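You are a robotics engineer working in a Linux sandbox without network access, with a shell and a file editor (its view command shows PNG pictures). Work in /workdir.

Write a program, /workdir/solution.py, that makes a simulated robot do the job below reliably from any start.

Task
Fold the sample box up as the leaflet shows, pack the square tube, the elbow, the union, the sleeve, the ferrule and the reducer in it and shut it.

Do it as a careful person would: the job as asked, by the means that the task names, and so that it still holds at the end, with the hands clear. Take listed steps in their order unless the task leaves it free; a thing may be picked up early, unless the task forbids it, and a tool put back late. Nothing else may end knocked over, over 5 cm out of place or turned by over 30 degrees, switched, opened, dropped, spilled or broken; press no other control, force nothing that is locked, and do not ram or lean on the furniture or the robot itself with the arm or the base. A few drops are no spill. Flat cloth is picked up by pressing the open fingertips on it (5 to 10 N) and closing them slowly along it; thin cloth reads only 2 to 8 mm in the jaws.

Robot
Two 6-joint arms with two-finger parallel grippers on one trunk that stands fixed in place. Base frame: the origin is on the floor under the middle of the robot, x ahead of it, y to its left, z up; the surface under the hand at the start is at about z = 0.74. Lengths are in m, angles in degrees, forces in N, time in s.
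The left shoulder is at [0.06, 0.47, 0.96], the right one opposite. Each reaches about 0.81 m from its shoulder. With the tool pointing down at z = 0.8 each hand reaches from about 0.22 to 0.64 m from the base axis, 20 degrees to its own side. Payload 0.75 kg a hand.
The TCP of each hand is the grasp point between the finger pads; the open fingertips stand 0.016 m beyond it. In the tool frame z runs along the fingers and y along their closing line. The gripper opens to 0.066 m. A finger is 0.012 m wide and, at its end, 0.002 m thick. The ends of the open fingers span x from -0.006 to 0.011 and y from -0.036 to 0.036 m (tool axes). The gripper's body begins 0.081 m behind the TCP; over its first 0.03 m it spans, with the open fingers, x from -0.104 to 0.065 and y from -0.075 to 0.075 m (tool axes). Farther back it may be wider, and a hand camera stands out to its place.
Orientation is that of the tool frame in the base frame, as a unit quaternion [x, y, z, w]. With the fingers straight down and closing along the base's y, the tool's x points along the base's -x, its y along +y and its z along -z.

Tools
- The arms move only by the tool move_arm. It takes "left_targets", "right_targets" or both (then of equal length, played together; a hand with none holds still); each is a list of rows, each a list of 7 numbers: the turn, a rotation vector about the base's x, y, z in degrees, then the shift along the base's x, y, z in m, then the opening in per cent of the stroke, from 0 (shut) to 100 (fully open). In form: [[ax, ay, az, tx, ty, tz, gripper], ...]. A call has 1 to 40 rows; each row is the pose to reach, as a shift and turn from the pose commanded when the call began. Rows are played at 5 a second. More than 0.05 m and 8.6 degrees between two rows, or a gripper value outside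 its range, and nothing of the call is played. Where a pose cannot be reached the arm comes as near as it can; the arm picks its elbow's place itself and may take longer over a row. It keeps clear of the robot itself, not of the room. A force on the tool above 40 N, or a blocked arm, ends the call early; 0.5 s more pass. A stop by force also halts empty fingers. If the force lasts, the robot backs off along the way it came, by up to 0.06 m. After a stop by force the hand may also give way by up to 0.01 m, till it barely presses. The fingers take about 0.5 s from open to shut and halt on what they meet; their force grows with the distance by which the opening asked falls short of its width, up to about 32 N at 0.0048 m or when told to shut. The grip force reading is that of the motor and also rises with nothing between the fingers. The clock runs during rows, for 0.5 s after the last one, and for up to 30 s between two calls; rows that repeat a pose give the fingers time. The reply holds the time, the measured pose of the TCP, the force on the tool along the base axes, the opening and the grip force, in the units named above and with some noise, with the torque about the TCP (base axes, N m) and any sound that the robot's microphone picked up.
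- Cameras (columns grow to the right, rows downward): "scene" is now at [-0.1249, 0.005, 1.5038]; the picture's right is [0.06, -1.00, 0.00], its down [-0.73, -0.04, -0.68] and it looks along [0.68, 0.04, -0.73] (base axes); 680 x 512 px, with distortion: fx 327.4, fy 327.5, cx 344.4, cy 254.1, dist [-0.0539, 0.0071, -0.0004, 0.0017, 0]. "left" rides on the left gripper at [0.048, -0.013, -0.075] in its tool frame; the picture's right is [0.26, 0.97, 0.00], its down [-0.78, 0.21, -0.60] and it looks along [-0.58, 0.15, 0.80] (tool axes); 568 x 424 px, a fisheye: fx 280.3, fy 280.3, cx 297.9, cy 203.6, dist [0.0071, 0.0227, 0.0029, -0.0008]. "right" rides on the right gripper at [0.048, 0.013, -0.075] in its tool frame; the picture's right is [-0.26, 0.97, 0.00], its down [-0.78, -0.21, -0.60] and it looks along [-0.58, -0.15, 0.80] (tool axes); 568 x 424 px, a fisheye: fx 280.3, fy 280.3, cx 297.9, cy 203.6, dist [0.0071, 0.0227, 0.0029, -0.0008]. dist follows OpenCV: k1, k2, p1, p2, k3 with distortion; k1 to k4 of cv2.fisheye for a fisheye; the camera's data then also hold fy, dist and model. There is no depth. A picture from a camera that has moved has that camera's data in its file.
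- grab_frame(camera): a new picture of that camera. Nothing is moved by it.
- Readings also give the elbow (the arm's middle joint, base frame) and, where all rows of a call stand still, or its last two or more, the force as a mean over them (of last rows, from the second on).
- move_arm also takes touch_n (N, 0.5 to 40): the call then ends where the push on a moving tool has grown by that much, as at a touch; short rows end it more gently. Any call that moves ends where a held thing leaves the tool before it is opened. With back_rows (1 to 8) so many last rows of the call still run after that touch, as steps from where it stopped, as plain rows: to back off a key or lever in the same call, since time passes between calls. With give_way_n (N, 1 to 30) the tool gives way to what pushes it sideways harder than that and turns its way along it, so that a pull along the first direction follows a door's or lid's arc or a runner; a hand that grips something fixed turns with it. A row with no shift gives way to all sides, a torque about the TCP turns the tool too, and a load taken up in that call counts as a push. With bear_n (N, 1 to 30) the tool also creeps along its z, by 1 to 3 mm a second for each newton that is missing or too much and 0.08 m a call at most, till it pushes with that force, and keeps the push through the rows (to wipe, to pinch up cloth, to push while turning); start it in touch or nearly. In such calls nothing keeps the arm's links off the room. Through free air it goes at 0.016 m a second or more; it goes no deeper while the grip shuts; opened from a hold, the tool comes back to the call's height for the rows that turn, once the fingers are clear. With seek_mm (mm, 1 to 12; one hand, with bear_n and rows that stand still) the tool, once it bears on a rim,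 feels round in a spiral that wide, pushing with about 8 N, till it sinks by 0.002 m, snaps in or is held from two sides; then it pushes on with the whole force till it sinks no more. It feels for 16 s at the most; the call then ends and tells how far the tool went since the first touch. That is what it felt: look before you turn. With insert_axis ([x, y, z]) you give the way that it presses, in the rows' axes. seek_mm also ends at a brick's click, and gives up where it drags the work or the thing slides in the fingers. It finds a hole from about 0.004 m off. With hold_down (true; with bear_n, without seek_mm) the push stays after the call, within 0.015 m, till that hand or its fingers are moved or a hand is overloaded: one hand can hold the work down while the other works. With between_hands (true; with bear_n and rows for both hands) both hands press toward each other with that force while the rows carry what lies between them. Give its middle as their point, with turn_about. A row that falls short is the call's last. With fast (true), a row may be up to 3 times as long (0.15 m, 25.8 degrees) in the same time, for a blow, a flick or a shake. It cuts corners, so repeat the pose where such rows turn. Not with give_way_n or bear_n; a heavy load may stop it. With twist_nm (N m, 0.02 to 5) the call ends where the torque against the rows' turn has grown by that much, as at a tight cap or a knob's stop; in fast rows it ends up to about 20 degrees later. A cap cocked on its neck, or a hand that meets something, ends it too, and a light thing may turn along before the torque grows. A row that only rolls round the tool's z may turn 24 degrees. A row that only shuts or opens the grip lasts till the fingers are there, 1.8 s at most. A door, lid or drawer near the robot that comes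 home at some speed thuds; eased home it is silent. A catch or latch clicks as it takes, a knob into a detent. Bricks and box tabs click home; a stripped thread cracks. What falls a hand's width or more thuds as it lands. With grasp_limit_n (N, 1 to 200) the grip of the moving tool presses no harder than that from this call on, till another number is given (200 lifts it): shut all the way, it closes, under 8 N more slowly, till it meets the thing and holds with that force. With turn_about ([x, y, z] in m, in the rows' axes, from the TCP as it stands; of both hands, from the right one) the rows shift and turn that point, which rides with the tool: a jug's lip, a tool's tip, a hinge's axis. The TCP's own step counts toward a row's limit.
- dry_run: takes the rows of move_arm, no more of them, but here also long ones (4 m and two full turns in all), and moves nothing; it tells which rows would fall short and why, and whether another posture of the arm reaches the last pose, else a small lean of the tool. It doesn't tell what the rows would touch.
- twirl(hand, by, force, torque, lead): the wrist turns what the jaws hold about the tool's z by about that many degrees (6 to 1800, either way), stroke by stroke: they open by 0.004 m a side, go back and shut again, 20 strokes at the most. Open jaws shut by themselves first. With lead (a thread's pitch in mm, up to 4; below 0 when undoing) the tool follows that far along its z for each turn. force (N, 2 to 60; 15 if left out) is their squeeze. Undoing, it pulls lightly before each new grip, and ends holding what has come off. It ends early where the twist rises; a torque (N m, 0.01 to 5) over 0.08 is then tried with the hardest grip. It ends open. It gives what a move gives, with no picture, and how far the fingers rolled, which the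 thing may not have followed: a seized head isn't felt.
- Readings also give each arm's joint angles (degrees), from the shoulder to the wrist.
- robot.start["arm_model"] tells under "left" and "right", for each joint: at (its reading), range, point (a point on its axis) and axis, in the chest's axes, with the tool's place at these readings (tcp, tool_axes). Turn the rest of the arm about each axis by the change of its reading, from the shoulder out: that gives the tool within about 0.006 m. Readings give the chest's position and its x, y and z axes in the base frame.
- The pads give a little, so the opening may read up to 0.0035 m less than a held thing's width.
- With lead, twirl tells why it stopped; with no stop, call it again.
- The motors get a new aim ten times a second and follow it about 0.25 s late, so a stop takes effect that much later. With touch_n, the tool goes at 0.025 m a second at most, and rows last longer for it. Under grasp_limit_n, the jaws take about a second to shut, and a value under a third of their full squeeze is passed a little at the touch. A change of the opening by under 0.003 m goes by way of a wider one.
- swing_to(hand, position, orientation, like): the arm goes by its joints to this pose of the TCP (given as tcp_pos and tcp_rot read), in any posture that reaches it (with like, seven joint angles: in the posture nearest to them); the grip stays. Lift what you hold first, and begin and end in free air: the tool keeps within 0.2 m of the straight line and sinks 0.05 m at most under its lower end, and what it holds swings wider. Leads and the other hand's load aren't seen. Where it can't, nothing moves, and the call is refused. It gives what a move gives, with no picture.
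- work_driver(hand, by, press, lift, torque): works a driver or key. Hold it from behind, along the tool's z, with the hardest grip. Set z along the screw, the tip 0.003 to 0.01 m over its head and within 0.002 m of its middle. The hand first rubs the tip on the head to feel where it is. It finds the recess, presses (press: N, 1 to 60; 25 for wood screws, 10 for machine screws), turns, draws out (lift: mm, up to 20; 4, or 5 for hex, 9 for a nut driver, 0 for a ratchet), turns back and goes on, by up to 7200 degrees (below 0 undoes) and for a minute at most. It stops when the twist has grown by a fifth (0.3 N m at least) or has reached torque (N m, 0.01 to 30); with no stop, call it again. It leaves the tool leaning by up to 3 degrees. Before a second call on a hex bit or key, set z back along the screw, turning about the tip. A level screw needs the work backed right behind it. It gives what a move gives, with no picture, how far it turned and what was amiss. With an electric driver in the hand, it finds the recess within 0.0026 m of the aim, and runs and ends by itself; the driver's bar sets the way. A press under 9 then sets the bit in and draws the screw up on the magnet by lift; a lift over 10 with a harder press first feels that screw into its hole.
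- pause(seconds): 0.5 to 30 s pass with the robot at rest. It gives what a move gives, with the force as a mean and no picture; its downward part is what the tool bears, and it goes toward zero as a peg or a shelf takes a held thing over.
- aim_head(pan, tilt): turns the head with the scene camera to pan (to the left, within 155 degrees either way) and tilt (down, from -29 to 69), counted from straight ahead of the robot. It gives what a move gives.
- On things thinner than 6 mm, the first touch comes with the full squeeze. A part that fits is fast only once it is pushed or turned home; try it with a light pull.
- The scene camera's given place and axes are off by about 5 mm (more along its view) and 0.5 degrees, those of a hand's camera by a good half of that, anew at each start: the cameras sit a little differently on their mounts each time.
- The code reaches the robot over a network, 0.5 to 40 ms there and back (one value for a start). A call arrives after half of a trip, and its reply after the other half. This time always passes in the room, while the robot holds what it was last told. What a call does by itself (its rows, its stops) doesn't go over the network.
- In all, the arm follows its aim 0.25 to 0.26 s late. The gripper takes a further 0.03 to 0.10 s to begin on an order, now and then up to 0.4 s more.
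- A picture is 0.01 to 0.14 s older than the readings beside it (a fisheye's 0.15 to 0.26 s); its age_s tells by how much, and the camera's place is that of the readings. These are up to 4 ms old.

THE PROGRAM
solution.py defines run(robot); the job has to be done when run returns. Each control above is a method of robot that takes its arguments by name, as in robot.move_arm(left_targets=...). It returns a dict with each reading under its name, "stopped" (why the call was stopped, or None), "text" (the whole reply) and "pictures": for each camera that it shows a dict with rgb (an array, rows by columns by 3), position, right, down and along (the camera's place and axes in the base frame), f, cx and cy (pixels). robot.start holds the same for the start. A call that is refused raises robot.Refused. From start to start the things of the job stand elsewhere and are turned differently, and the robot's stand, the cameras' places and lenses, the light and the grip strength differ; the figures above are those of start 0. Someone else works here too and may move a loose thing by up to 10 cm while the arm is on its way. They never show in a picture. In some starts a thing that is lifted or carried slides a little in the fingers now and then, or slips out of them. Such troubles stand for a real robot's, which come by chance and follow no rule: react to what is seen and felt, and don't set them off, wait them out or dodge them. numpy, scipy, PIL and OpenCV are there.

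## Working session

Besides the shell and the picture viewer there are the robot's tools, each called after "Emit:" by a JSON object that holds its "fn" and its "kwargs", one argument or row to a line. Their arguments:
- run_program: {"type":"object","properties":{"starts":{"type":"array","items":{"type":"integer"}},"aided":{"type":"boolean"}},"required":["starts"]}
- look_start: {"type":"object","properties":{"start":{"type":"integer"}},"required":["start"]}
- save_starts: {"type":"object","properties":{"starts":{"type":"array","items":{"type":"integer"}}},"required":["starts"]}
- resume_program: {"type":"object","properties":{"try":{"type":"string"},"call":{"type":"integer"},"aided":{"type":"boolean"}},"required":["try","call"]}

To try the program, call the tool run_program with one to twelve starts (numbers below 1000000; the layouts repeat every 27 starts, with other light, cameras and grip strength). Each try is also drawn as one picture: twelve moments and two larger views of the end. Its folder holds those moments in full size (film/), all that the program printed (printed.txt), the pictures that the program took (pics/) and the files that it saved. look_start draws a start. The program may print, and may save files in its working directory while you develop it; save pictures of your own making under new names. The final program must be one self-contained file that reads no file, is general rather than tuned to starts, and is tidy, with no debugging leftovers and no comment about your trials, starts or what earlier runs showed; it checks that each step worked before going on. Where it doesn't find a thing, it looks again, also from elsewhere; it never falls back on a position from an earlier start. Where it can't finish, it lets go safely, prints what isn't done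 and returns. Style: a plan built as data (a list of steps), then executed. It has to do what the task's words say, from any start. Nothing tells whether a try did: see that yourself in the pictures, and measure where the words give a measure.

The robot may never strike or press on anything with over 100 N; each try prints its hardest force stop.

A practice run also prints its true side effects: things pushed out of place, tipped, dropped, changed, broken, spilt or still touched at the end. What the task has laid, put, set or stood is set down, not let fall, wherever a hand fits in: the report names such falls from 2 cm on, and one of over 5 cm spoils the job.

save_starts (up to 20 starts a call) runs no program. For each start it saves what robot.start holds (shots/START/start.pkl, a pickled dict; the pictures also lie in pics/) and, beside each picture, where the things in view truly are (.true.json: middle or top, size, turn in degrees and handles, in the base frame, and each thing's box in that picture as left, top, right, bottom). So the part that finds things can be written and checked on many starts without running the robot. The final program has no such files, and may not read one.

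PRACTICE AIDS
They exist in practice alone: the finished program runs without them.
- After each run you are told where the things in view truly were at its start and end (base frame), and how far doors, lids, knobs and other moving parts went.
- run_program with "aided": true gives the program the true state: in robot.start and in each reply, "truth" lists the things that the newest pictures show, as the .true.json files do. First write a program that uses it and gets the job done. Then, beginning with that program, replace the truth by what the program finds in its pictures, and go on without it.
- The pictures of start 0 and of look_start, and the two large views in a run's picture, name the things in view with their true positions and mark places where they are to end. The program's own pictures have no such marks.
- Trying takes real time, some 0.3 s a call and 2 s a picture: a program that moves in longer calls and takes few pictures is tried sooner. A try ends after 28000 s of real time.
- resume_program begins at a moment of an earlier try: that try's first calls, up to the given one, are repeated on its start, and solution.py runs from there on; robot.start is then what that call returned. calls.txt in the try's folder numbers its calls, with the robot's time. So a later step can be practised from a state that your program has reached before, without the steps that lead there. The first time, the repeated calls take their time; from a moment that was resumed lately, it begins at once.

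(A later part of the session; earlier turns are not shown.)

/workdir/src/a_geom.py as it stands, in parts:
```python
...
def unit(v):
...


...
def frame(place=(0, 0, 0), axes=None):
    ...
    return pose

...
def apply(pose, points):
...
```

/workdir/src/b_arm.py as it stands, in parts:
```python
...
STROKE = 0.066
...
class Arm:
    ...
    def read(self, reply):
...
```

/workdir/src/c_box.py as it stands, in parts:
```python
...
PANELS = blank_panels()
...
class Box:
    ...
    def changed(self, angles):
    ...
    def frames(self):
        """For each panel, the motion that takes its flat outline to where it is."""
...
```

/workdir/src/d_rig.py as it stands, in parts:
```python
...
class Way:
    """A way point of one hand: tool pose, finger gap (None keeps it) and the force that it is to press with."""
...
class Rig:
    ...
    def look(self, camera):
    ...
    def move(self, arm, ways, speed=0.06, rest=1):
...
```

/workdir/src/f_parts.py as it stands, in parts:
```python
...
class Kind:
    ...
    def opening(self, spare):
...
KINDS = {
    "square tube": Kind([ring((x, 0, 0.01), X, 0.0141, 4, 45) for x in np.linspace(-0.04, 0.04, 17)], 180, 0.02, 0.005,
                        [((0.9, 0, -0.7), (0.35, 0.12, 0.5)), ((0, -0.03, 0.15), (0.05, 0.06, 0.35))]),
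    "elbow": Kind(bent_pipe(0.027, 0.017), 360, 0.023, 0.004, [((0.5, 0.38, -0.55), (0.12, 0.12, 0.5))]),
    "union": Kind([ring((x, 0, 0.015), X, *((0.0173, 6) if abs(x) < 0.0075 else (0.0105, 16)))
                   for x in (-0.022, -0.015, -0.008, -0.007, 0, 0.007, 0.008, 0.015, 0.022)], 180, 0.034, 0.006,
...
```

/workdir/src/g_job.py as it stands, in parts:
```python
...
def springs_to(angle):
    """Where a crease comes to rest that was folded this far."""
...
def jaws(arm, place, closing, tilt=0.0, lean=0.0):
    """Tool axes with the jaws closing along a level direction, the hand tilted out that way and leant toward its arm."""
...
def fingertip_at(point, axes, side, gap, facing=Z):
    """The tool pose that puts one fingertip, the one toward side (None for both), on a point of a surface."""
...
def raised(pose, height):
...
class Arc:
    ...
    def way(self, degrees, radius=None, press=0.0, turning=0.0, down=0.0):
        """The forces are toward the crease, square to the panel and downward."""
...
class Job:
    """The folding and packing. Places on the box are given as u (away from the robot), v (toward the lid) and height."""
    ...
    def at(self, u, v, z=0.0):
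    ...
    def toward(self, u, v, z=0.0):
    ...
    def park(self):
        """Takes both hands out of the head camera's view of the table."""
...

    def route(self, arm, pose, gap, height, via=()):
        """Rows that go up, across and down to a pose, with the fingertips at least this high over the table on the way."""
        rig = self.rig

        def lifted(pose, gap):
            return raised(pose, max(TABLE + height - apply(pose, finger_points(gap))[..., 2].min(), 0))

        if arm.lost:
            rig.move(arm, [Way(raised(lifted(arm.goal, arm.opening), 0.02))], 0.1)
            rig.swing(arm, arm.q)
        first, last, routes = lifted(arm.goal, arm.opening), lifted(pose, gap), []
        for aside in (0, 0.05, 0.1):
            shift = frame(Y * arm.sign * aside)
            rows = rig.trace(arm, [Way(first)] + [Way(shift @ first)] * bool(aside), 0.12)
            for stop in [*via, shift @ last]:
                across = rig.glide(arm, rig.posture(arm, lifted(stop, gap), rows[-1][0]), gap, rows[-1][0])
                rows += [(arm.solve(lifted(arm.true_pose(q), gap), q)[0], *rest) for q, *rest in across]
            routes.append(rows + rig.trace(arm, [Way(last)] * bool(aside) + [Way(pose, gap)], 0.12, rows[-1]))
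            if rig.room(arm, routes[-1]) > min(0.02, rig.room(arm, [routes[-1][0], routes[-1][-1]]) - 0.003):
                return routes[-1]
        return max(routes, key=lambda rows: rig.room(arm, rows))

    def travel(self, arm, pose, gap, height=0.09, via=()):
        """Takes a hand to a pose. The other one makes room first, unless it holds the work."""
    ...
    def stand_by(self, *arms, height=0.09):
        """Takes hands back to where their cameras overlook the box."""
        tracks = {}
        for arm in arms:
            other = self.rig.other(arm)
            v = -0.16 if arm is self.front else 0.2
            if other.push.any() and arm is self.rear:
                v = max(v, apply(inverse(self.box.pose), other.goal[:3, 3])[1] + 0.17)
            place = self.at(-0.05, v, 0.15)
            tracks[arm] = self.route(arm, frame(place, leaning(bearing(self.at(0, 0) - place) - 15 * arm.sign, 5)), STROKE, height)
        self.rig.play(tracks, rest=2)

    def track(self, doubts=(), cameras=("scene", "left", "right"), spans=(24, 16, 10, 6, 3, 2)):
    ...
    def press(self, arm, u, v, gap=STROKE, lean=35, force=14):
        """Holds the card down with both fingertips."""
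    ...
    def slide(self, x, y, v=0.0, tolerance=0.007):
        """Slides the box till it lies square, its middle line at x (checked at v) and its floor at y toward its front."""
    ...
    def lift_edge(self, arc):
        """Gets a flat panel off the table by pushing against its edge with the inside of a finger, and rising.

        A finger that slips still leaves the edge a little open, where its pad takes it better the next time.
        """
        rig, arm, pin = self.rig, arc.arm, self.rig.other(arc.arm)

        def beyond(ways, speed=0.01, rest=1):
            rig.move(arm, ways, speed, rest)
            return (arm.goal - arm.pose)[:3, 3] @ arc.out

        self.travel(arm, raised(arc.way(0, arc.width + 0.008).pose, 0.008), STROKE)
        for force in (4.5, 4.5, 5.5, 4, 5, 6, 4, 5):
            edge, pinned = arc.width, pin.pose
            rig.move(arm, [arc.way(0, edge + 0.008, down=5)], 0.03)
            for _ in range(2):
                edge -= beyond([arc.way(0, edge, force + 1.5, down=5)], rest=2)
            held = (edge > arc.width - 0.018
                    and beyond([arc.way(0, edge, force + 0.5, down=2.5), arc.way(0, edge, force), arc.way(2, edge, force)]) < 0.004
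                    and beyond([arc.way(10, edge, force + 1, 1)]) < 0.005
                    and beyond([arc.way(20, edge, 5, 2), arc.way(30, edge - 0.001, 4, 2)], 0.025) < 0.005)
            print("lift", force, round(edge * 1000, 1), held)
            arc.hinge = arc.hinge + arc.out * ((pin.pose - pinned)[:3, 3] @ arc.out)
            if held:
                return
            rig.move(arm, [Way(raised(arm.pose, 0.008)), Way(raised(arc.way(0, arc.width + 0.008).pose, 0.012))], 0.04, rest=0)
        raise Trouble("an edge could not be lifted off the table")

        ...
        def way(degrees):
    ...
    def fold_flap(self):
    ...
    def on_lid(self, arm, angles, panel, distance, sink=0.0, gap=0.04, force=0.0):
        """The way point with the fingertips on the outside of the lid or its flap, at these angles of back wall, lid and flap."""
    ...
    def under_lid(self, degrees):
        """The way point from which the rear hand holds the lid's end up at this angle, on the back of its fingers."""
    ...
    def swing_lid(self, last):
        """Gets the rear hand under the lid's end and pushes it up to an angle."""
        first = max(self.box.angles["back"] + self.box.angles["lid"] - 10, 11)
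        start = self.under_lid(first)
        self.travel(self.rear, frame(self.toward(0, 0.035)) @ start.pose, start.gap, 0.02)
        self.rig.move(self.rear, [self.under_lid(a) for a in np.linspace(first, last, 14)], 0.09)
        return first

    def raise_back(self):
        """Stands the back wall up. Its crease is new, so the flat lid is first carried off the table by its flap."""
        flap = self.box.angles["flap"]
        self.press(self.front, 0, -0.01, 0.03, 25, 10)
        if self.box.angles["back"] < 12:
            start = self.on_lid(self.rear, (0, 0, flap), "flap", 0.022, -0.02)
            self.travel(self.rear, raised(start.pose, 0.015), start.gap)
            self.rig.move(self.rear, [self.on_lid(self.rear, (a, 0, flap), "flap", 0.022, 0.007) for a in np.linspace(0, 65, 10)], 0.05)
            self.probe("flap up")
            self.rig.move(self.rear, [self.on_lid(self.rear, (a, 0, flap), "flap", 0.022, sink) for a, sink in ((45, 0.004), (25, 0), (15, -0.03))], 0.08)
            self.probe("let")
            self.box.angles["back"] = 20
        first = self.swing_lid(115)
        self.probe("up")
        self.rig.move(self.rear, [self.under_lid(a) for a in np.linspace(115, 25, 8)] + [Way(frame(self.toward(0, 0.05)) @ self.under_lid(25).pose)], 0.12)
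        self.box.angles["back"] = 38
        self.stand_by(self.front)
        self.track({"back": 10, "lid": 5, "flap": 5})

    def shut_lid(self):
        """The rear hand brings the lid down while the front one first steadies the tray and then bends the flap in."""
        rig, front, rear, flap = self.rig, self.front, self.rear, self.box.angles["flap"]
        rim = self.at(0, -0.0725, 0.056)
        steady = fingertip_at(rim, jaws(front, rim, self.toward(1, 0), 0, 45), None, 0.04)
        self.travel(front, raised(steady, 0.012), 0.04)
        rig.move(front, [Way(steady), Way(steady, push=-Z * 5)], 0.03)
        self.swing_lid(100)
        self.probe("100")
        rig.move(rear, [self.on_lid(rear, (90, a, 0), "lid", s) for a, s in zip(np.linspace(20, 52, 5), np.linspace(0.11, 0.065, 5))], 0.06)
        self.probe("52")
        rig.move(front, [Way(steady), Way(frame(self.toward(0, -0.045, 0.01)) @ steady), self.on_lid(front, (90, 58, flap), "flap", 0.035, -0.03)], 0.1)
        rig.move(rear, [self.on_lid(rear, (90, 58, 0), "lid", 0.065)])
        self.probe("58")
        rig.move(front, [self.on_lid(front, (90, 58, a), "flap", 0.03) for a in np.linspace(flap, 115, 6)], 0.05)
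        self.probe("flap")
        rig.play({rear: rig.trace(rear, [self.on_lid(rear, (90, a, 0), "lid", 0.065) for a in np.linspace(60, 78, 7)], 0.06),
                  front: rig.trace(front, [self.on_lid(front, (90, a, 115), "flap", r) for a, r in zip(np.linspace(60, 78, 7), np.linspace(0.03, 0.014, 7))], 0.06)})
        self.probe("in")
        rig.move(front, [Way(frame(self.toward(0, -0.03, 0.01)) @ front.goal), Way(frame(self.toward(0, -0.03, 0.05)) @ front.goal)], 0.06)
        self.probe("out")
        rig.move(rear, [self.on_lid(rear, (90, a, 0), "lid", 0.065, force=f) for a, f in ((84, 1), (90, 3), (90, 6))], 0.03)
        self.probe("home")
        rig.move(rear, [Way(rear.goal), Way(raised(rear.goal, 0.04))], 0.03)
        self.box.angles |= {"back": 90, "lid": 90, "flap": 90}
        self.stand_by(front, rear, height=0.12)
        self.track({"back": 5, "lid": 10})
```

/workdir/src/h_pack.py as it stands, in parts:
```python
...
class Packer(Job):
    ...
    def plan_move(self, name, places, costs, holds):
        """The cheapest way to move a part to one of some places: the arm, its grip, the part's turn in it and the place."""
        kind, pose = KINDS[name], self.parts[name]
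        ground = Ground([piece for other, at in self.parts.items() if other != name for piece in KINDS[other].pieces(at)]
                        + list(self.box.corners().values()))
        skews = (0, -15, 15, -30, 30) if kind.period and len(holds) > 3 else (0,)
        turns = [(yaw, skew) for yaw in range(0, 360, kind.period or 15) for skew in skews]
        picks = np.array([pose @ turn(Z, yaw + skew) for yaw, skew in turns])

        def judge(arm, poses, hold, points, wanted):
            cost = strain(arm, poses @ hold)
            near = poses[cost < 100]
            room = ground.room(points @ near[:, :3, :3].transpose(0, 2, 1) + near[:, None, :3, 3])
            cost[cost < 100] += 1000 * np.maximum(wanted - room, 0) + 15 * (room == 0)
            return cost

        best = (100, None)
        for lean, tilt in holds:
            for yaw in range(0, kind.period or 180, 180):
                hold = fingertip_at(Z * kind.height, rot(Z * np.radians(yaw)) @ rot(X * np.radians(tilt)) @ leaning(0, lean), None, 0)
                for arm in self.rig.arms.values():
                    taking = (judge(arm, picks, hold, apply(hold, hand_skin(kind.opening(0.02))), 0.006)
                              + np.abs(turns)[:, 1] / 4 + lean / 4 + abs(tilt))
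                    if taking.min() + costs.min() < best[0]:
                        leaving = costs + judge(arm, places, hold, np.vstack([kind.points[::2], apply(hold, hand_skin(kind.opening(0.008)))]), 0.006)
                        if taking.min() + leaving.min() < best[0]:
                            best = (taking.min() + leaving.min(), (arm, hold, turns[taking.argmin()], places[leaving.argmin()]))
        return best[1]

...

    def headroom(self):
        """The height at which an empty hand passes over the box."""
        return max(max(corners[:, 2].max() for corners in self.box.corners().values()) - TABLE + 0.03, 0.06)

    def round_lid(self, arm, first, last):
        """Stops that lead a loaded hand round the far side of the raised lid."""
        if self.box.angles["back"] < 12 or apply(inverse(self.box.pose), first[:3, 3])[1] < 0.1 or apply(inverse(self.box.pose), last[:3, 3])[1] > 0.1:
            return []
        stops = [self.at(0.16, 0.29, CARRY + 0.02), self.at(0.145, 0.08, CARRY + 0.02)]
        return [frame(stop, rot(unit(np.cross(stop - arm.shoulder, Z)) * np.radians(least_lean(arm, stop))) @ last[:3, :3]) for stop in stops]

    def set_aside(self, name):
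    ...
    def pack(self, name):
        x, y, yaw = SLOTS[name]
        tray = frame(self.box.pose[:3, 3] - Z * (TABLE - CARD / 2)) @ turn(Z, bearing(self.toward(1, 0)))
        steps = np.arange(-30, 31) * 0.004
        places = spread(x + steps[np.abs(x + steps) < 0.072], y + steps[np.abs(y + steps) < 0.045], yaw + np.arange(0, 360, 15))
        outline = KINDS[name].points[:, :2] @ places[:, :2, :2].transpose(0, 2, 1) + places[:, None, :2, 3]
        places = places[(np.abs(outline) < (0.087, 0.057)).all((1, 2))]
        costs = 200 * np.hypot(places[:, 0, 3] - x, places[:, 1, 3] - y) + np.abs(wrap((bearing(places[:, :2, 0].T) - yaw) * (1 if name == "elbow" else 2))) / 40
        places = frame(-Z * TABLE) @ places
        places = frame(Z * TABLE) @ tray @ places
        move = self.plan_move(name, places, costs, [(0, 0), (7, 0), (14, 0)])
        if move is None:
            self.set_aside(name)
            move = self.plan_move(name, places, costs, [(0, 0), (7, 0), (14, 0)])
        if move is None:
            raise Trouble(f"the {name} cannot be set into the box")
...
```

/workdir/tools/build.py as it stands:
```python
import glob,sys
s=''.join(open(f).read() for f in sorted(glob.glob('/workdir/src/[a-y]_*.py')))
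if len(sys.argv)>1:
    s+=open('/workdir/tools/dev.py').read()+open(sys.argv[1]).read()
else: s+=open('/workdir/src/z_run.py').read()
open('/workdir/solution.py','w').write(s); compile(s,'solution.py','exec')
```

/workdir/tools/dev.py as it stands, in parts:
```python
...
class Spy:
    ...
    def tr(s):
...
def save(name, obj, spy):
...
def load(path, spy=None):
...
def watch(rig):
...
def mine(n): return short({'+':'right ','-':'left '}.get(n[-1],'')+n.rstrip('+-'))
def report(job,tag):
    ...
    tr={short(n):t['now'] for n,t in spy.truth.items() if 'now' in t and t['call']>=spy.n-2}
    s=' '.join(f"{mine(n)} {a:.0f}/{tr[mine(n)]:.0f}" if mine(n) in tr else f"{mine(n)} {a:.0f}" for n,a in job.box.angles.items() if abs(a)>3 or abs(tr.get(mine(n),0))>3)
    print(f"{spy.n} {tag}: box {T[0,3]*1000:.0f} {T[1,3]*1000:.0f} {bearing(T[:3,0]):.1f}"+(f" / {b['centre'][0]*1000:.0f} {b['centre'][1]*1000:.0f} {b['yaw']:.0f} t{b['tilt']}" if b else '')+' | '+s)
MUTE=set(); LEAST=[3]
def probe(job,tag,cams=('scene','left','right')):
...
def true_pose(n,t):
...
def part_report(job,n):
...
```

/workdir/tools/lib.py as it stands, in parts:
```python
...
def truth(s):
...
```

```bash
cd /workdir && python3 - <<'EOF'
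s=open('src/g_job.py').read()
s=s.replace('''        self.press(self.front, 0, -0.01, 0.03, 25, 10)
''','''        self.steady()
''')
s=s.replace('''        rim = self.at(0, -0.0725, 0.056)
        steady = fingertip_at(rim, jaws(front, rim, self.toward(1, 0), 0, 45), None, 0.04)
        self.travel(front, raised(steady, 0.012), 0.04)
        rig.move(front, [Way(steady), Way(steady, push=-Z * 5)], 0.03)
''','''        steady = self.steady()
''')
s=s.replace('''    def raise_back(self):''','''    def steady(self):
        """Holds the tray down by laying the front hand's fingers on its front wall."""
        rim = self.at(0, -0.066, 0.053)
        pose = fingertip_at(rim, jaws(self.front, rim, self.toward(1, 0), 0, 45), None, 0.06)
        self.travel(self.front, raised(pose, 0.012), 0.06)
        self.rig.move(self.front, [Way(pose), Way(pose, push=-Z * 8)], 0.03)
        return pose

    def raise_back(self):''')
s=s.replace('''            self.rig.move(self.rear, [self.on_lid(self.rear, (a, 0, flap), "flap", 0.022, 0.007) for a in np.linspace(0, 65, 10)], 0.05)
''','''            self.rig.move(self.rear, [self.on_lid(self.rear, (0, 0, flap), "flap", 0.022, 0.007)], 0.05)
            self.probe("touch")
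            self.rig.move(self.rear, [self.on_lid(self.rear, (a, 0, flap), "flap", 0.022, 0.007) for a in np.linspace(0, 15, 4)], 0.05)
            self.probe("15")
            self.rig.move(self.rear, [self.on_lid(self.rear, (a, 0, flap), "flap", 0.022, 0.007) for a in np.linspace(15, 65, 8)], 0.05)
''')
open('src/g_job.py','w').write(s)
s=open('src/h_pack.py').read()
s=s.replace("costs = 200 * np.hypot(","costs = 400 * np.hypot(").replace("kind.opening(0.008)))]), 0.006)","kind.opening(0.008)))]), 0.005)")
open('src/h_pack.py','w').write(s)
EOF
cat > exp/e9.py <<'EOF'
def run(robot):
    spy=Spy(robot); job=load('/workdir/runs/050_start12/w3.pkl',spy); watch(job.rig); MUTE.update({'Rbe','Lbe','Rside','Lside','Rfe','Lfe','front','top','inner'})
    job.park(); job.track()
    job.parts={n:true_pose(n,spy.truth[n]) for n in KINDS}
    for n in ('ferrule','reducer'):
        job.set_aside(n); job.rig.look('right'); part_report(job,n)
    job.slide(.365,0); save('w4',job,spy)
    job.raise_back(); save('w5',job,spy)
EOF
python3 tools/build.py exp/e9.py; cat /tmp/s2.txt
```

```text
(no output)
```

Emit:
{"fn": "resume_program", "kwargs": {
  "try": "050_start12",
  "call": 342,
  "aided": true
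}}

```text
start 12: the program ran to its end; ended at 633 s after 60 calls; force stops 0; side effects: none; picture: runs/051_start12/film.png
truly, at the start (base frame, m): sample box middle [0.409, 0.037, 0.741], turned -180.0 degrees; square tube middle [0.642, 0.426, 0.75], turned 44.0 degrees; sample box inside top [0.409, 0.036, 0.742], turned -180.0 degrees; elbow middle [0.422, 0.386, 0.752], turned -74.0 degrees; union middle [0.674, 0.343, 0.755], turned -92.0 degrees; sleeve middle [0.631, -0.371, 0.75], turned 3.0 degrees; ferrule middle [0.408, -0.326, 0.751], turned -142.0 degrees; reducer middle [0.309, -0.344, 0.755], turned -159.0 degrees; sample box inner wall middle [0.408, 0.198, 0.741], turned to -0.0 degrees (shut 90.0, open 0.0); sample box wall top middle [0.408, 0.169, 0.741], turned to -0.0 degrees (shut 90.0, open 0.0); sample box front wall middle [0.408, 0.139, 0.741], turned to -0.0 degrees (shut 90.0, open 0.0); sample box right lid wing middle [0.292, -0.167, 0.741], turned to 0.0 degrees (shut 90.0, open 0.0); sample box right front ear middle [0.281, 0.138, 0.741], turned to -0.0 degrees (shut 90.0, open 0.0); sample box right back ear middle [0.282, -0.064, 0.741], turned to 0.0 degrees (shut 90.0, open 0.0); sample box lid middle [0.41, -0.162, 0.741], turned to 0.0 degrees (shut 90.0, open 0.0); sample box back wall middle [0.41, -0.064, 0.741], turned to -0.0 degrees (shut 90.0, open 0.0)
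truly, at the end (base frame, m): sample box middle [0.367, 0.007, 0.741], turned 179.0 degrees; square tube middle [0.642, 0.426, 0.75], turned 44.0 degrees; sample box inside top [0.367, 0.005, 0.742], turned 179.0 degrees; elbow middle [0.422, 0.386, 0.752], turned -74.0 degrees; union middle [0.674, 0.343, 0.755], turned -92.0 degrees; sleeve middle [0.631, -0.371, 0.75], turned 3.0 degrees; ferrule middle [0.408, -0.431, 0.751], turned -151.0 degrees; reducer middle [0.349, -0.511, 0.755], turned -180.0 degrees; sample box lid flap middle [0.364, -0.287, 0.741], turned to 1.2 degrees (shut 90.0, open 0.0); sample box wall top middle [0.368, 0.079, 0.795], turned to 97.0 degrees (shut 90.0, open 0.0); sample box lid middle [0.365, -0.193, 0.741], turned to 0.1 degrees (shut 90.0, open 0.0); sample box front wall middle [0.368, 0.082, 0.768], turned to 89.5 degrees (shut 90.0, open 0.0); sample box inner wall middle [0.368, 0.077, 0.768], turned to 82.5 degrees (shut 90.0, open 0.0); sample box left lid wing middle [0.462, -0.198, 0.762], turned to 91.2 degrees (shut 90.0, open 0.0); sample box right lid wing middle [0.268, -0.196, 0.762], turned to 91.3 degrees (shut 90.0, open 0.0); sample box right side middle [0.266, 0.008, 0.768], turned to 89.8 degrees (shut 90.0, open 0.0)
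truly, parts that move: sample box inner wall turns from 90 (shut) to 0 (open) degrees: -0 at the start, -0 to 104.2 on the way, 82.5 at the end; sample box wall top turns from 90 (shut) to 0 (open) degrees: -0 at the start, -0 to 97 on the way, 97 at the end; sample box front wall turns from 90 (shut) to 0 (open) degrees: -0 at the start, -0 to 90.4 on the way, 89.5 at the end; sample box right lid wing turns from 90 (shut) to 0 (open) degrees: 0 at the start, 0 to 172 on the way, 91.3 at the end; sample box right front ear turns from 90 (shut) to 0 (open) degrees: -0 at the start, -0 to 90 on the way, 89.6 at the end; sample box right back ear turns from 90 (shut) to 0 (open) degrees: 0 at the start, 0 to 91.1 on the way, 90.3 at the end; sample box lid turns from 90 (shut) to 0 (open) degrees: 0 at the start, -1.5 to 0.2 on the way, 0.1 at the end; sample box back wall turns from 90 (shut) to 0 (open) degrees: -0 at the start, -2.9 to -0 on the way, -2.4 at the end
348 track 0.87: box 387 57 179.1 / 388 55 179 t0 | front 91/90 top 93/89 inner 94/90 Rside 90 Rfe 88/90 Rbe 90 Rwing 89/91 Lside 92 Lfe 86 Lbe 90 Lwing 92
   seen ferrule 0.91 [-0.3  2.3]
352 ~grip 388 55 179.0 t0  l d[-2, 0, 0] F[4, -1, 0] g66 r d[0, -1, -2] F[-3, -1, 4] g25
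354 ~down 388 55 179.0 t0  l d[-2, 1, 0] F[4, -2, -1] g66 r d[0, 0, -1] F[2, 1, 4] g25
    ferrule planned [-30. 487.] 0 true-planned [-2. -1.]  z 0.751 tilt 0 age 0
   seen reducer 1.01 [-0.2  0.5]
361 ~grip 388 55 179.0 t0  l d[-2, 1, 1] F[3, 0, -1] g66 r d[0, -1, -1] F[-3, -2, 4] g41
363 ~down 388 55 179.0 t0  l d[-3, 1, 1] F[2, 1, -1] g66 r d[0, -2, 1] F[2, -1, 5] g41
    reducer planned [ 28. 568.] 0 true-planned [-1. -1.]  z 0.755 tilt 0 age 0
372 track 0.84: box 367 0 179.9 / 368 -2 179 t0 | front 91/90 top 88/89 inner 89/90 Rside 89/89 Rfe 91/90 Rbe 89 Rwing 92/91 Lside 91 Lfe 87/90 Lbe 91 Lwing 92/91
== saved w4 after call 373 t=595.7
380 ~touch 369 1 180.0 t2 Rwing 91 l d[1, 2, -1] F[2, -3, 14] g59 r d[1, 1, 1] F[8, 1, -10] g40
384 ~15 369 1 180.0 t2 Rwing 91 l d[1, 3, -1] F[1, -2, 14] g59 r d[-1, -1, 0] F[-2, -1, -8] g40
388 ~flap up 369 2 180.0 t2  l d[1, 3, -1] F[1, -2, 14] g59 r d[1, -1, -1] F[-9, -6, 0] g40
392 ~let 369 2 180.0 t2 Rwing 91 l d[1, 3, -1] F[0, -1, 15] g59 r d[0, 0, -1] F[2, 0, 5] g40
397 ~up 369 2 180.0 t2  l d[1, 3, -1] F[0, -1, 14] g59 r d[1, 0, 0] F[-8, -10, 2] g40
402 track 0.60: box 366 8 179.5 / 367 7 179 t0 | front 91/90 top 101/97 inner 86/82 back 18 lid 21/0 flap 15/1 Rside 90/90 Rfe 87/90 Rbe 89 Rwing 94/91 Lside 90 Lfe 88/90 Lbe 90 Lwing 91/91
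== saved w5 after call 402 t=633.1
```

```bash
cd /workdir && cat /tmp/s2.txt; python3 - <<'EOF'
s=open('src/g_job.py').read()
s=s.replace('''[Way(pose), Way(pose, push=-Z * 8)], 0.03)
        return pose''','''[Way(pose), Way(pose, push=self.toward(0, 1.5, -5))], 0.03)
        return pose''')
open('src/g_job.py','w').write(s)
EOF
cat > exp/e9.py <<'EOF'
def run(robot):
    spy=Spy(robot); job=load('/workdir/runs/050_start12/w3.pkl',spy); watch(job.rig); MUTE.update({'Rbe','Lbe','Rside','Lside','Rfe','Lfe','front','top','inner','Rwing','Lwing'})
    job.park(); job.track()
    job.parts={n:true_pose(n,spy.truth[n]) for n in KINDS}
    for n in ('ferrule','reducer'): job.set_aside(n)
    job.slide(.41,.1,.228); job.fold_flap(); job.stand_by(job.front); job.track()
    job.slide(.365,0); save('w4',job,spy)
    job.raise_back(); save('w5',job,spy)
EOF
python3 tools/build.py exp/e9.py
```

```text
6.2 [[-47, 20, 42], [10, 15, 51], [58, 19, 0], [10, -28, -86], [58, -30, 90], [-46, -33, 90]] [('ferrule goal', np.float64(6.2)), ('reducer wall', np.float64(6.2)), ('union wall', np.float64(6.2)), ('reducer/sleeve', np.float64(6.3)), ('ferrule/sleeve', np.float64(6.3)), ('ferrule/union', np.float64(6.3)), ('ferrule wall', np.float64(6.3)), ('reducer goal', np.float64(7.0))]
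4.5 [[-53, 16, 58], [46, 19, -36], [-9, 15, 150], [-51, -39, -90], [-7, -31, 115], [43, -22, 60]] [('reducer wall', np.float64(4.5)), ('reducer/union', np.float64(4.9)), ('square tube wall', np.float64(5.0)), ('ferrule/sleeve', np.float64(5.0)), ('union/square tube', np.float64(5.2)), ('ferrule goal', np.float64(5.2)), ('ferrule/union', np.float64(5.3)), ('union wall', np.float64(5.3))]
3.6 [[9, -15, 94], [48, 24, 1], [-42, 34, -95], [-26, -17, 161], [51, -29, 111], [-66, -15, 11]] [('reducer wall', np.float64(3.6)), ('reducer/union', np.float64(3.8)), ('reducer goal', np.float64(3.8)), ('elbow/square tube', np.float64(3.8)), ('union goal', np.float64(3.9)), ('sleeve/square tube', np.float64(4.1)), ('reducer/sleeve', np.float64(4.1)), ('elbow goal', np.float64(4.3))]
```

Emit:
{"fn": "resume_program", "kwargs": {
  "try": "050_start12",
  "call": 342,
  "aided": true
}}

```text
start 12: the program ran to its end; ended at 696 s after 92 calls; force stops 0; side effects: none; picture: runs/052_start12/film.png
truly, at the start (base frame, m): sample box middle [0.409, 0.037, 0.741], turned -180.0 degrees; square tube middle [0.642, 0.426, 0.75], turned 44.0 degrees; sample box inside top [0.409, 0.036, 0.742], turned -180.0 degrees; elbow middle [0.422, 0.386, 0.752], turned -74.0 degrees; union middle [0.674, 0.343, 0.755], turned -92.0 degrees; sleeve middle [0.631, -0.371, 0.75], turned 3.0 degrees; ferrule middle [0.408, -0.326, 0.751], turned -142.0 degrees; reducer middle [0.309, -0.344, 0.755], turned -159.0 degrees; sample box inner wall middle [0.408, 0.198, 0.741], turned to -0.0 degrees (shut 90.0, open 0.0); sample box wall top middle [0.408, 0.169, 0.741], turned to -0.0 degrees (shut 90.0, open 0.0); sample box front wall middle [0.408, 0.139, 0.741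], turned to -0.0 degrees (shut 90.0, open 0.0); sample box right lid wing middle [0.292, -0.167, 0.741], turned to 0.0 degrees (shut 90.0, open 0.0); sample box right front ear middle [0.281, 0.138, 0.741], turned to -0.0 degrees (shut 90.0, open 0.0); sample box right back ear middle [0.282, -0.064, 0.741], turned to 0.0 degrees (shut 90.0, open 0.0); sample box lid middle [0.41, -0.162, 0.741], turned to 0.0 degrees (shut 90.0, open 0.0); sample box back wall middle [0.41, -0.064, 0.741], turned to -0.0 degrees (shut 90.0, open 0.0)
truly, at the end (base frame, m): sample box middle [0.372, 0.044, 0.741], turned 179.0 degrees; square tube middle [0.642, 0.426, 0.75], turned 44.0 degrees; sample box inside top [0.372, 0.042, 0.742], turned 179.0 degrees; elbow middle [0.422, 0.386, 0.752], turned -74.0 degrees; union middle [0.674, 0.343, 0.755], turned -92.0 degrees; sleeve middle [0.631, -0.371, 0.75], turned 3.0 degrees; ferrule middle [0.407, -0.431, 0.751], turned -150.0 degrees; reducer middle [0.35, -0.512, 0.755], turned 180.0 degrees; sample box lid flap middle [0.365, -0.248, 0.751], turned to 26.5 degrees (shut 90.0, open 0.0); sample box wall top middle [0.373, 0.116, 0.795], turned to 92.4 degrees (shut 90.0, open 0.0); sample box front wall middle [0.373, 0.118, 0.768], turned to 89.5 degrees (shut 90.0, open 0.0); sample box inner wall middle [0.373, 0.113, 0.768], turned to 86.8 degrees (shut 90.0, open 0.0); sample box lid middle [0.367, -0.156, 0.741], turned to -0.0 degrees (shut 90.0, open 0.0); sample box right side middle [0.27, 0.046, 0.768], turned to 89.5 degrees (shut 90.0, open 0.0); sample box left lid wing middle [0.464, -0.162, 0.762], turned to 91.1 degrees (shut 90.0, open 0.0); sample box right lid wing middle [0.27, -0.158, 0.762], turned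 to 91.3 degrees (shut 90.0, open 0.0)
truly, parts that move: sample box inner wall turns from 90 (shut) to 0 (open) degrees: -0 at the start, -0 to 90.1 on the way, 86.8 at the end; sample box wall top turns from 90 (shut) to 0 (open) degrees: -0 at the start, -0 to 92.4 on the way, 92.4 at the end; sample box front wall turns from 90 (shut) to 0 (open) degrees: -0 at the start, -0 to 90.5 on the way, 89.5 at the end; sample box right lid wing turns from 90 (shut) to 0 (open) degrees: 0 at the start, 0 to 91.4 on the way, 91.3 at the end; sample box right front ear turns from 90 (shut) to 0 (open) degrees: -0 at the start, -0 to 90.3 on the way, 89.6 at the end; sample box right back ear turns from 90 (shut) to 0 (open) degrees: 0 at the start, 0 to 90.5 on the way, 90.2 at the end; sample box lid turns from 90 (shut) to 0 (open) degrees: 0 at the start, -0.5 to 0.1 on the way, -0 at the end; sample box back wall turns from 90 (shut) to 0 (open) degrees: -0 at the start, -0.1 to 0.4 on the way, 0 at the end
348 track 0.87: box 387 57 179.1 / 388 55 179 t0 | front 92/90 top 93/89 inner 94/90 Rside 90 Rfe 88/90 Rbe 90 Rwing 89/91 Lside 92 Lfe 86 Lbe 90 Lwing 91
   seen ferrule 0.92 [-0.3  2.3]
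352 ~grip 388 55 179.0 t0  l d[-2, 0, 0] F[5, -1, -1] g66 r d[1, 0, -1] F[-2, 0, 5] g25
354 ~down 388 55 179.0 t0  l d[-2, 0, 0] F[5, 0, 0] g66 r d[0, -1, -1] F[3, 1, 4] g25
   seen reducer 1.0 [0.1 0.4]
360 ~grip 388 55 179.0 t0  l d[-2, 1, 1] F[3, 0, -1] g66 r d[0, -1, 0] F[0, -2, 6] g41
362 ~down 388 55 179.0 t0  l d[-3, 1, 1] F[2, 0, -1] g66 r d[0, -2, 1] F[3, -1, 5] g41
370 track 0.91: box 411 98 179.4 / 413 96 179 t0 | front 90/90 top 88/89 inner 90/90 Rside 89 Rfe 91/90 Rbe 90 Rwing 90/91 Lside 91/89 Lfe 86 Lbe 90 Lwing 91/91
lift 4.5 42.4 True
388 track 0.86: box 409 103 179.4 / 412 102 179 t0 | front 90 top 90 inner 92 flap 35/35 Rside 90/89 Rfe 91 Rbe 90/90 Rwing 92/91 Lside 91/89 Lfe 86 Lbe 90/90 Lwing 92/91
392 track 0.89: box 406 109 179.2 / 408 108 179 t0 | front 91/90 top 92/89 inner 94/90 flap 33/35 Rside 90/89 Rfe 87/90 Rbe 91 Rwing 92/91 Lside 91 Lfe 87 Lbe 89 Lwing 92
398 track 0.84: box 381 35 179.1 / 384 33 178 t0 | front 91/90 top 88/89 inner 89/90 flap 35/36 Rside 89/89 Rfe 91/90 Rbe 90 Rwing 92/91 Lside 91 Lfe 86 Lbe 90 Lwing 92
404 track 0.84: box 368 0 179.7 / 369 -2 179 t0 | front 91/90 top 88/89 inner 89/90 flap 36/36 Rside 89 Rfe 91/90 Rbe 89 Rwing 92/91 Lside 90 Lfe 87/90 Lbe 91 Lwing 92/91
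== saved w4 after call 405 t=658.6
412 ~touch 369 5 179.0 t0 flap 25 l d[-2, 1, -3] F[-1, 3, 10] g60 r d[1, 1, 2] F[0, -1, -6] g40
416 ~15 369 5 179.0 t0 flap 26 l d[-2, 1, -3] F[-1, 2, 9] g60 r d[0, -1, 1] F[-2, -1, -8] g40
420 ~flap up 369 5 179.0 t0  l d[-2, 0, -3] F[0, 1, 10] g60 r d[1, -1, 0] F[-9, -6, 1] g40
424 ~let 369 5 179.0 t0 flap 26 l d[-2, 0, -3] F[0, 1, 8] g60 r d[-1, 0, 1] F[2, 0, 5] g40
429 ~up 372 44 179.0 t0  l d[-4, 3, -9] F[0, 0, 3] g60 r d[0, -2, -1] F[-8, -9, 1] g40
434 track 0.26: box 372 -12 178.9 / 372 44 179 t0 | front 90/90 top 93/92 inner 88/87 back 36 flap 27/26 Rside 94/90 Rfe 89/90 Rbe 89 Rwing 91/91 Lside 92 Lfe 89/90 Lbe 91 Lwing 91/91
== saved w5 after call 434 t=695.4
```

```bash
cd /workdir && python3 - <<'EOF'
s=open('src/g_job.py').read()
s=s.replace('''            start = self.on_lid(self.rear, (0, 0, flap), "flap", 0.022, -0.02)
            self.travel(self.rear, raised(start.pose, 0.015), start.gap)
''','''            start = self.on_lid(self.rear, (0, 0, flap), "flap", 0.022)
            self.travel(self.rear, frame(self.toward(0, 0.035)) @ start.pose, start.gap)
''')
open('src/g_job.py','w').write(s)
s=open('src/h_pack.py').read()
a=s.index('SLOTS = '); b=s.index('CARRY = ')
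s=s[:a]+'''SLOTS = {"square tube": (-0.047, 0.02, 42), "elbow": (0.01, 0.015, 51), "union": (0.058, 0.019, 0),
         "sleeve": (0.01, -0.028, -86), "ferrule": (0.058, -0.03, 90), "reducer": (-0.046, -0.033, 90)}
'''+s[b:]
open('src/h_pack.py','w').write(s)
EOF
cat > exp/e9.py <<'EOF'
def fold_over(self, arc, angle, force):
    self.lift_edge(arc); self.probe('30',('scene',))
    ways = [arc.way(45, arc.width - 0.007, 2, 2)] + [arc.way(a, turning=2) for a in np.linspace(60, angle, 9)]
    for k in range(0,10,2): self.rig.move(arc.arm, ways[k:k+2], 0.035); self.probe(str(k),('scene','left'))
    self.rig.move(arc.arm, [arc.way(a) for a in np.linspace(angle, springs_to(angle) - 20, 6)], 0.06); self.probe('back',('scene','left'))
    self.stand_by(arc.arm)
Job.fold_over=fold_over
def run(robot):
    spy=Spy(robot); job=load('/workdir/runs/050_start12/w3.pkl',spy); watch(job.rig); MUTE.update({'Rbe','Lbe','Rside','Lside','Rfe','Lfe','front','top','inner','Rwing','Lwing'})
    job.park(); job.track()
    job.parts={n:true_pose(n,spy.truth[n]) for n in KINDS}; p=Job.probe; Job.probe=lambda *a:0
    for n in ('ferrule','reducer'): job.set_aside(n)
    Job.probe=p
    job.slide(.41,.1,.228); job.fold_flap(); job.stand_by(job.front); job.track()
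    job.slide(.365,0); save('w4',job,spy)
    job.raise_back(); save('w5',job,spy)
EOF
python3 tools/build.py exp/e9.py
```

```text
(no output)
```

Emit:
{"fn": "resume_program", "kwargs": {
  "try": "050_start12",
  "call": 342,
  "aided": true
}}

```text
start 12: the program ran to its end; ended at 698 s after 109 calls; force stops 0; side effects: none; picture: runs/053_start12/film.png
truly, at the start (base frame, m): sample box middle [0.409, 0.037, 0.741], turned -180.0 degrees; square tube middle [0.642, 0.426, 0.75], turned 44.0 degrees; sample box inside top [0.409, 0.036, 0.742], turned -180.0 degrees; elbow middle [0.422, 0.386, 0.752], turned -74.0 degrees; union middle [0.674, 0.343, 0.755], turned -92.0 degrees; sleeve middle [0.631, -0.371, 0.75], turned 3.0 degrees; ferrule middle [0.408, -0.326, 0.751], turned -142.0 degrees; reducer middle [0.309, -0.344, 0.755], turned -159.0 degrees; sample box inner wall middle [0.408, 0.198, 0.741], turned to -0.0 degrees (shut 90.0, open 0.0); sample box wall top middle [0.408, 0.169, 0.741], turned to -0.0 degrees (shut 90.0, open 0.0); sample box front wall middle [0.408, 0.139, 0.741], turned to -0.0 degrees (shut 90.0, open 0.0); sample box right lid wing middle [0.292, -0.167, 0.741], turned to 0.0 degrees (shut 90.0, open 0.0); sample box right front ear middle [0.281, 0.138, 0.741], turned to -0.0 degrees (shut 90.0, open 0.0); sample box right back ear middle [0.282, -0.064, 0.741], turned to 0.0 degrees (shut 90.0, open 0.0); sample box lid middle [0.41, -0.162, 0.741], turned to 0.0 degrees (shut 90.0, open 0.0); sample box back wall middle [0.41, -0.064, 0.741], turned to -0.0 degrees (shut 90.0, open 0.0)
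truly, at the end (base frame, m): sample box middle [0.37, 0.049, 0.741], turned 179.0 degrees; square tube middle [0.642, 0.426, 0.75], turned 44.0 degrees; sample box inside top [0.37, 0.047, 0.742], turned 179.0 degrees; elbow middle [0.422, 0.386, 0.752], turned -74.0 degrees; union middle [0.674, 0.343, 0.755], turned -92.0 degrees; sleeve middle [0.631, -0.371, 0.75], turned 3.0 degrees; ferrule middle [0.409, -0.431, 0.751], turned -150.0 degrees; reducer middle [0.349, -0.511, 0.755], turned -179.0 degrees; sample box lid flap middle [0.365, -0.241, 0.755], turned to 35.9 degrees (shut 90.0, open 0.0); sample box wall top middle [0.372, 0.121, 0.795], turned to 92.4 degrees (shut 90.0, open 0.0); sample box front wall middle [0.372, 0.123, 0.768], turned to 89.5 degrees (shut 90.0, open 0.0); sample box inner wall middle [0.372, 0.118, 0.768], turned to 86.8 degrees (shut 90.0, open 0.0); sample box right side middle [0.269, 0.051, 0.768], turned to 89.4 degrees (shut 90.0, open 0.0); sample box lid middle [0.367, -0.151, 0.741], turned to -0.1 degrees (shut 90.0, open 0.0); sample box left lid wing middle [0.464, -0.157, 0.762], turned to 91.1 degrees (shut 90.0, open 0.0); sample box right lid wing middle [0.27, -0.153, 0.762], turned to 91.2 degrees (shut 90.0, open 0.0)
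truly, parts that move: sample box inner wall turns from 90 (shut) to 0 (open) degrees: -0 at the start, -0 to 90.1 on the way, 86.8 at the end; sample box wall top turns from 90 (shut) to 0 (open) degrees: -0 at the start, -0 to 92.4 on the way, 92.4 at the end; sample box front wall turns from 90 (shut) to 0 (open) degrees: -0 at the start, -0 to 89.7 on the way, 89.5 at the end; sample box right lid wing turns from 90 (shut) to 0 (open) degrees: 0 at the start, 0 to 91.4 on the way, 91.2 at the end; sample box right front ear turns from 90 (shut) to 0 (open) degrees: -0 at the start, -0 to 89.6 on the way, 89.6 at the end; sample box right back ear turns from 90 (shut) to 0 (open) degrees: 0 at the start, 0 to 90.5 on the way, 90.2 at the end; sample box lid turns from 90 (shut) to 0 (open) degrees: 0 at the start, -0.1 to 6.9 on the way, -0.1 at the end; sample box back wall turns from 90 (shut) to 0 (open) degrees: -0 at the start, -0.3 to 0.1 on the way, 0.1 at the end
388 55 179 t0 | front 91/90 top 93/89 inner 94/90 Rside 90 Rfe 88/90 Rbe 90 Rwing 89/91 Lside 91 Lfe 86 Lbe 90 Lwing 91
   seen ferrule 0.94 [0.2 1.7]
   seen reducer 1.0 [-0.2  0.5]
370 track 0.92: box 411 98 179.1 / 413 96 179 t0 | front 90/90 top 88/89 inner 89/90 Rside 89 Rfe 91/90 Rbe 90 Rwing 90/91 Lside 91/89 Lfe 86 Lbe 90 Lwing 91/91
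lift 4.5 43.7 True
383 ~30 412 101 179.0 t0 flap 28 l d[-3, 4, 0] F[6, -7, 24] g20 r d[1, 1, 1] F[9, -1, 0] g66
386 ~0 412 101 179.0 t0 flap 73 l d[-3, 4, 0] F[6, -7, 23] g20 r d[1, 6, 16] F[2, 0, 10] g66
389 ~2 412 101 179.0 t0 flap 84 l d[-3, 4, 0] F[5, -7, 24] g20 r d[1, 8, 15] F[4, 3, 5] g65
392 ~4 412 102 179.0 t0 flap 94 l d[-3, 4, 0] F[6, -7, 23] g20 r d[2, 8, 13] F[-10, -4, 15] g64
395 ~6 412 102 179.0 t0 flap 49 l d[-3, 4, 1] F[3, -6, 23] g20 r d[-1, 6, 3] F[-3, -2, 3] g61
398 ~8 412 102 179.0 t0 flap 49 l d[-3, 4, 1] F[4, -6, 24] g20 r d[-1, 5, 2] F[-2, -2, 4] g48
   ! 399 right ['hands 0.012'] ['fold_flap', 'fold_over', 'move']
401 ~back 412 102 179.0 t0 flap 32 l d[-3, 4, 0] F[4, -6, 23] g20 r d[0, 1, -1] F[-9, -7, 2] g66
405 track 0.86: box 410 103 179.4 / 412 102 179 t0 | front 90 top 90 inner 92 flap 36/36 Rside 90/89 Rfe 91 Rbe 91/90 Rwing 92/91 Lside 91/89 Lfe 86 Lbe 90/90 Lwing 92/91
409 track 0.88: box 407 108 179.2 / 409 107 179 t0 | front 91/90 top 92/89 inner 94/90 flap 35/37 Rside 90/89 Rfe 87/90 Rbe 90 Rwing 92/91 Lside 91 Lfe 87 Lbe 90 Lwing 92
415 track 0.84: box 382 35 179.3 / 385 34 179 t0 | front 91/90 top 88/89 inner 89/90 flap 37/37 Rside 89/89 Rfe 91/90 Rbe 89 Rwing 92/91 Lside 91 Lfe 86 Lbe 90 Lwing 91
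421 track 0.83: box 367 -1 -179.9 / 368 -3 179 t0 | front 91/90 top 88/89 inner 89/90 flap 37/37 Rside 89 Rfe 91/90 Rbe 90 Rwing 92/91 Lside 91 Lfe 87/90 Lbe 91 Lwing 92/91
== saved w4 after call 422 t=660.8
429 ~touch 368 0 179.0 t0 flap 65 l d[-1, 0, 0] F[0, 2, 11] g60 r d[2, -1, 1] F[-2, -4, -4] g40
433 ~15 368 0 179.0 t0 lid 7 flap 62 l d[-1, 0, 0] F[0, 3, 10] g60 r d[1, -1, 0] F[-1, -2, -8] g40
437 ~flap up 368 0 179.0 t0  l d[-1, 0, 0] F[0, 2, 11] g60 r d[0, -1, -2] F[-8, -6, 1] g40
441 ~let 368 0 179.0 t0 flap 49 l d[-1, 0, -1] F[0, 1, 11] g60 r d[0, 1, 0] F[2, 1, 4] g40
446 ~up 370 49 179.0 t0  l d[-5, 3, -9] F[0, 1, 3] g60 r d[0, -1, -1] F[-8, -9, 2] g40
451 track 0.26: box 371 -11 179.0 / 370 49 179 t0 | front 92/90 top 94/92 inner 88/87 back 38 lid -4/-0 flap 36/36 Rside 94/89 Rfe 90/90 Rbe 90 Rwing 90/91 Lside 92 Lfe 90/90 Lbe 90 Lwing 91/91
== saved w5 after call 451 t=697.7
```

```bash
cd /workdir && python3 - <<'EOF'
s=open('src/g_job.py').read()
s=s.replace('''            if held:
                return
''','''            if held:
                return rig.move(arm, [arc.way(45, edge - 0.001, 3, 2), arc.way(60, edge - 0.001, 2, 2), arc.way(45, edge + 0.014),
                                      arc.way(20, edge + 0.014)], 0.04, rest=0)
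''')
s=s.replace('''        ways = [arc.way(45, arc.width - 0.007, 2, 2)] + [arc.way(a, turning=2) for a in np.linspace(60, angle, 9)]
''','''        ways = [arc.way(a, arc.width - less) for a, less in ((4, -0.01), (8, 0.005), (25, 0.01))]
        ways += [arc.way(a, turning=2) for a in np.linspace(45, angle, 10)]
''')
a=s.index('            start = self.on_lid(self.rear, (0, 0, flap)'); b=s.index('            self.box.angles["back"] = 20')
s=s[:a]+'''            def pinch(back, lid, tilt, gap, pull=0.0):
                pose = self.box.changed({"back": back, "lid": lid, "flap": 90 - tilt - back - lid}).frames()["flap"]
                point = apply(pose, PANELS["flap"][1] + Y * 0.024)
                return Way(fingertip_at(point, jaws(self.rear, point, self.toward(0, 1), tilt), None, 0), gap, pull * unit(point - self.at(0, 0.0746)))

            self.travel(self.rear, pinch(0, 0, 22, 0).pose, STROKE)
            self.rig.move(self.rear, [pinch(0, 0, 22, 0.008), pinch(0, 0, 22, 0)], rest=3)
            self.probe("pinch")
            self.rig.move(self.rear, [pinch(a, a / 6, 22 - a / 2, 0, 2) for a in np.linspace(0, 25, 4)], 0.06)
            self.probe("25")
            self.rig.move(self.rear, [pinch(a, a / 6, 22 - a / 2, 0, 2) for a in np.linspace(25, 60, 5)], 0.06)
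            self.probe("60")
            self.rig.move(self.rear, [pinch(a, a / 6, 22 - a, 0) for a in np.linspace(50, 20, 4)] + [pinch(20, 3, 2, STROKE)], 0.08)
            self.probe("let")
            self.stand_by(self.rear, height=0.14)
            self.track({"back": 10, "lid": 5, "flap": 5})
'''+s[b+len('            self.box.angles["back"] = 20\n'):]
s=s.replace('''frame(self.toward(0, 0.035)) @ start.pose, start.gap, 0.02)
        self.rig.move(self.rear, [self.under_lid(a) for a in np.linspace(first, last, 14)], 0.09)
''','''frame(self.toward(0, 0.045)) @ start.pose, start.gap, self.headroom())
        for part in np.linspace(first, last, 15).reshape(3, 5):
            self.rig.move(self.rear, [self.under_lid(a) for a in part], 0.09)
            self.probe(f"swing {part[-1]:.0f}")
''')
s=s.replace('''        self.probe("up")
''','')
open('src/g_job.py','w').write(s)
s=open('src/h_pack.py').read()
a=s.index('    def headroom'); b=s.index('    def round_lid')
h=s[a:b]; s=s[:a]+s[b:]
open('src/h_pack.py','w').write(s)
s=open('src/g_job.py').read()
s=s.replace('    def route(',h+'    def route(')
s=s.replace('''            place = self.at(-0.05, v, 0.15)''','''            place = self.at(-0.05, v, max(0.15, self.headroom() + 0.02) if arm is self.rear else 0.15)''')
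open('src/g_job.py','w').write(s)
EOF
cat > exp/e9.py <<'EOF'
def run(robot):
    spy=Spy(robot); job=load('/workdir/runs/050_start12/w3.pkl',spy); watch(job.rig); MUTE.update({'Rbe','Lbe','Rside','Lside','Rfe','Lfe','front','top','inner','Rwing','Lwing','l'})
    job.park(); job.track()
    job.parts={n:true_pose(n,spy.truth[n]) for n in KINDS}; p=Job.probe; Job.probe=lambda *a:0
    for n in ('ferrule','reducer'): job.set_aside(n)
    Job.probe=p
    job.slide(.41,.1,.228); job.fold_flap(); job.stand_by(job.front); job.track()
    job.slide(.365,0); save('w4',job,spy)
    job.raise_back(); save('w5',job,spy)
EOF
python3 - <<'EOF'
s=open('/workdir/tools/dev.py').read()
s=s.replace('''if abs(a)>3 or abs(tr.get(mine(n),0))>3)''','''if (abs(a)>3 or abs(tr.get(mine(n),0))>3) and (mine(n) not in MUTE or abs(a-tr.get(mine(n),a))>6))''')
open('/workdir/tools/dev.py','w').write(s)
s=open('/workdir/src/g_job.py').read()
s=s.replace('''            self.stand_by(self.rear, height=0.14)
''','''            self.box.angles["back"] = 22
            self.stand_by(self.rear, height=self.headroom())
''')
open('/workdir/src/g_job.py','w').write(s)
EOF
python3 tools/build.py exp/e9.py
```

```text
(no output)
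```

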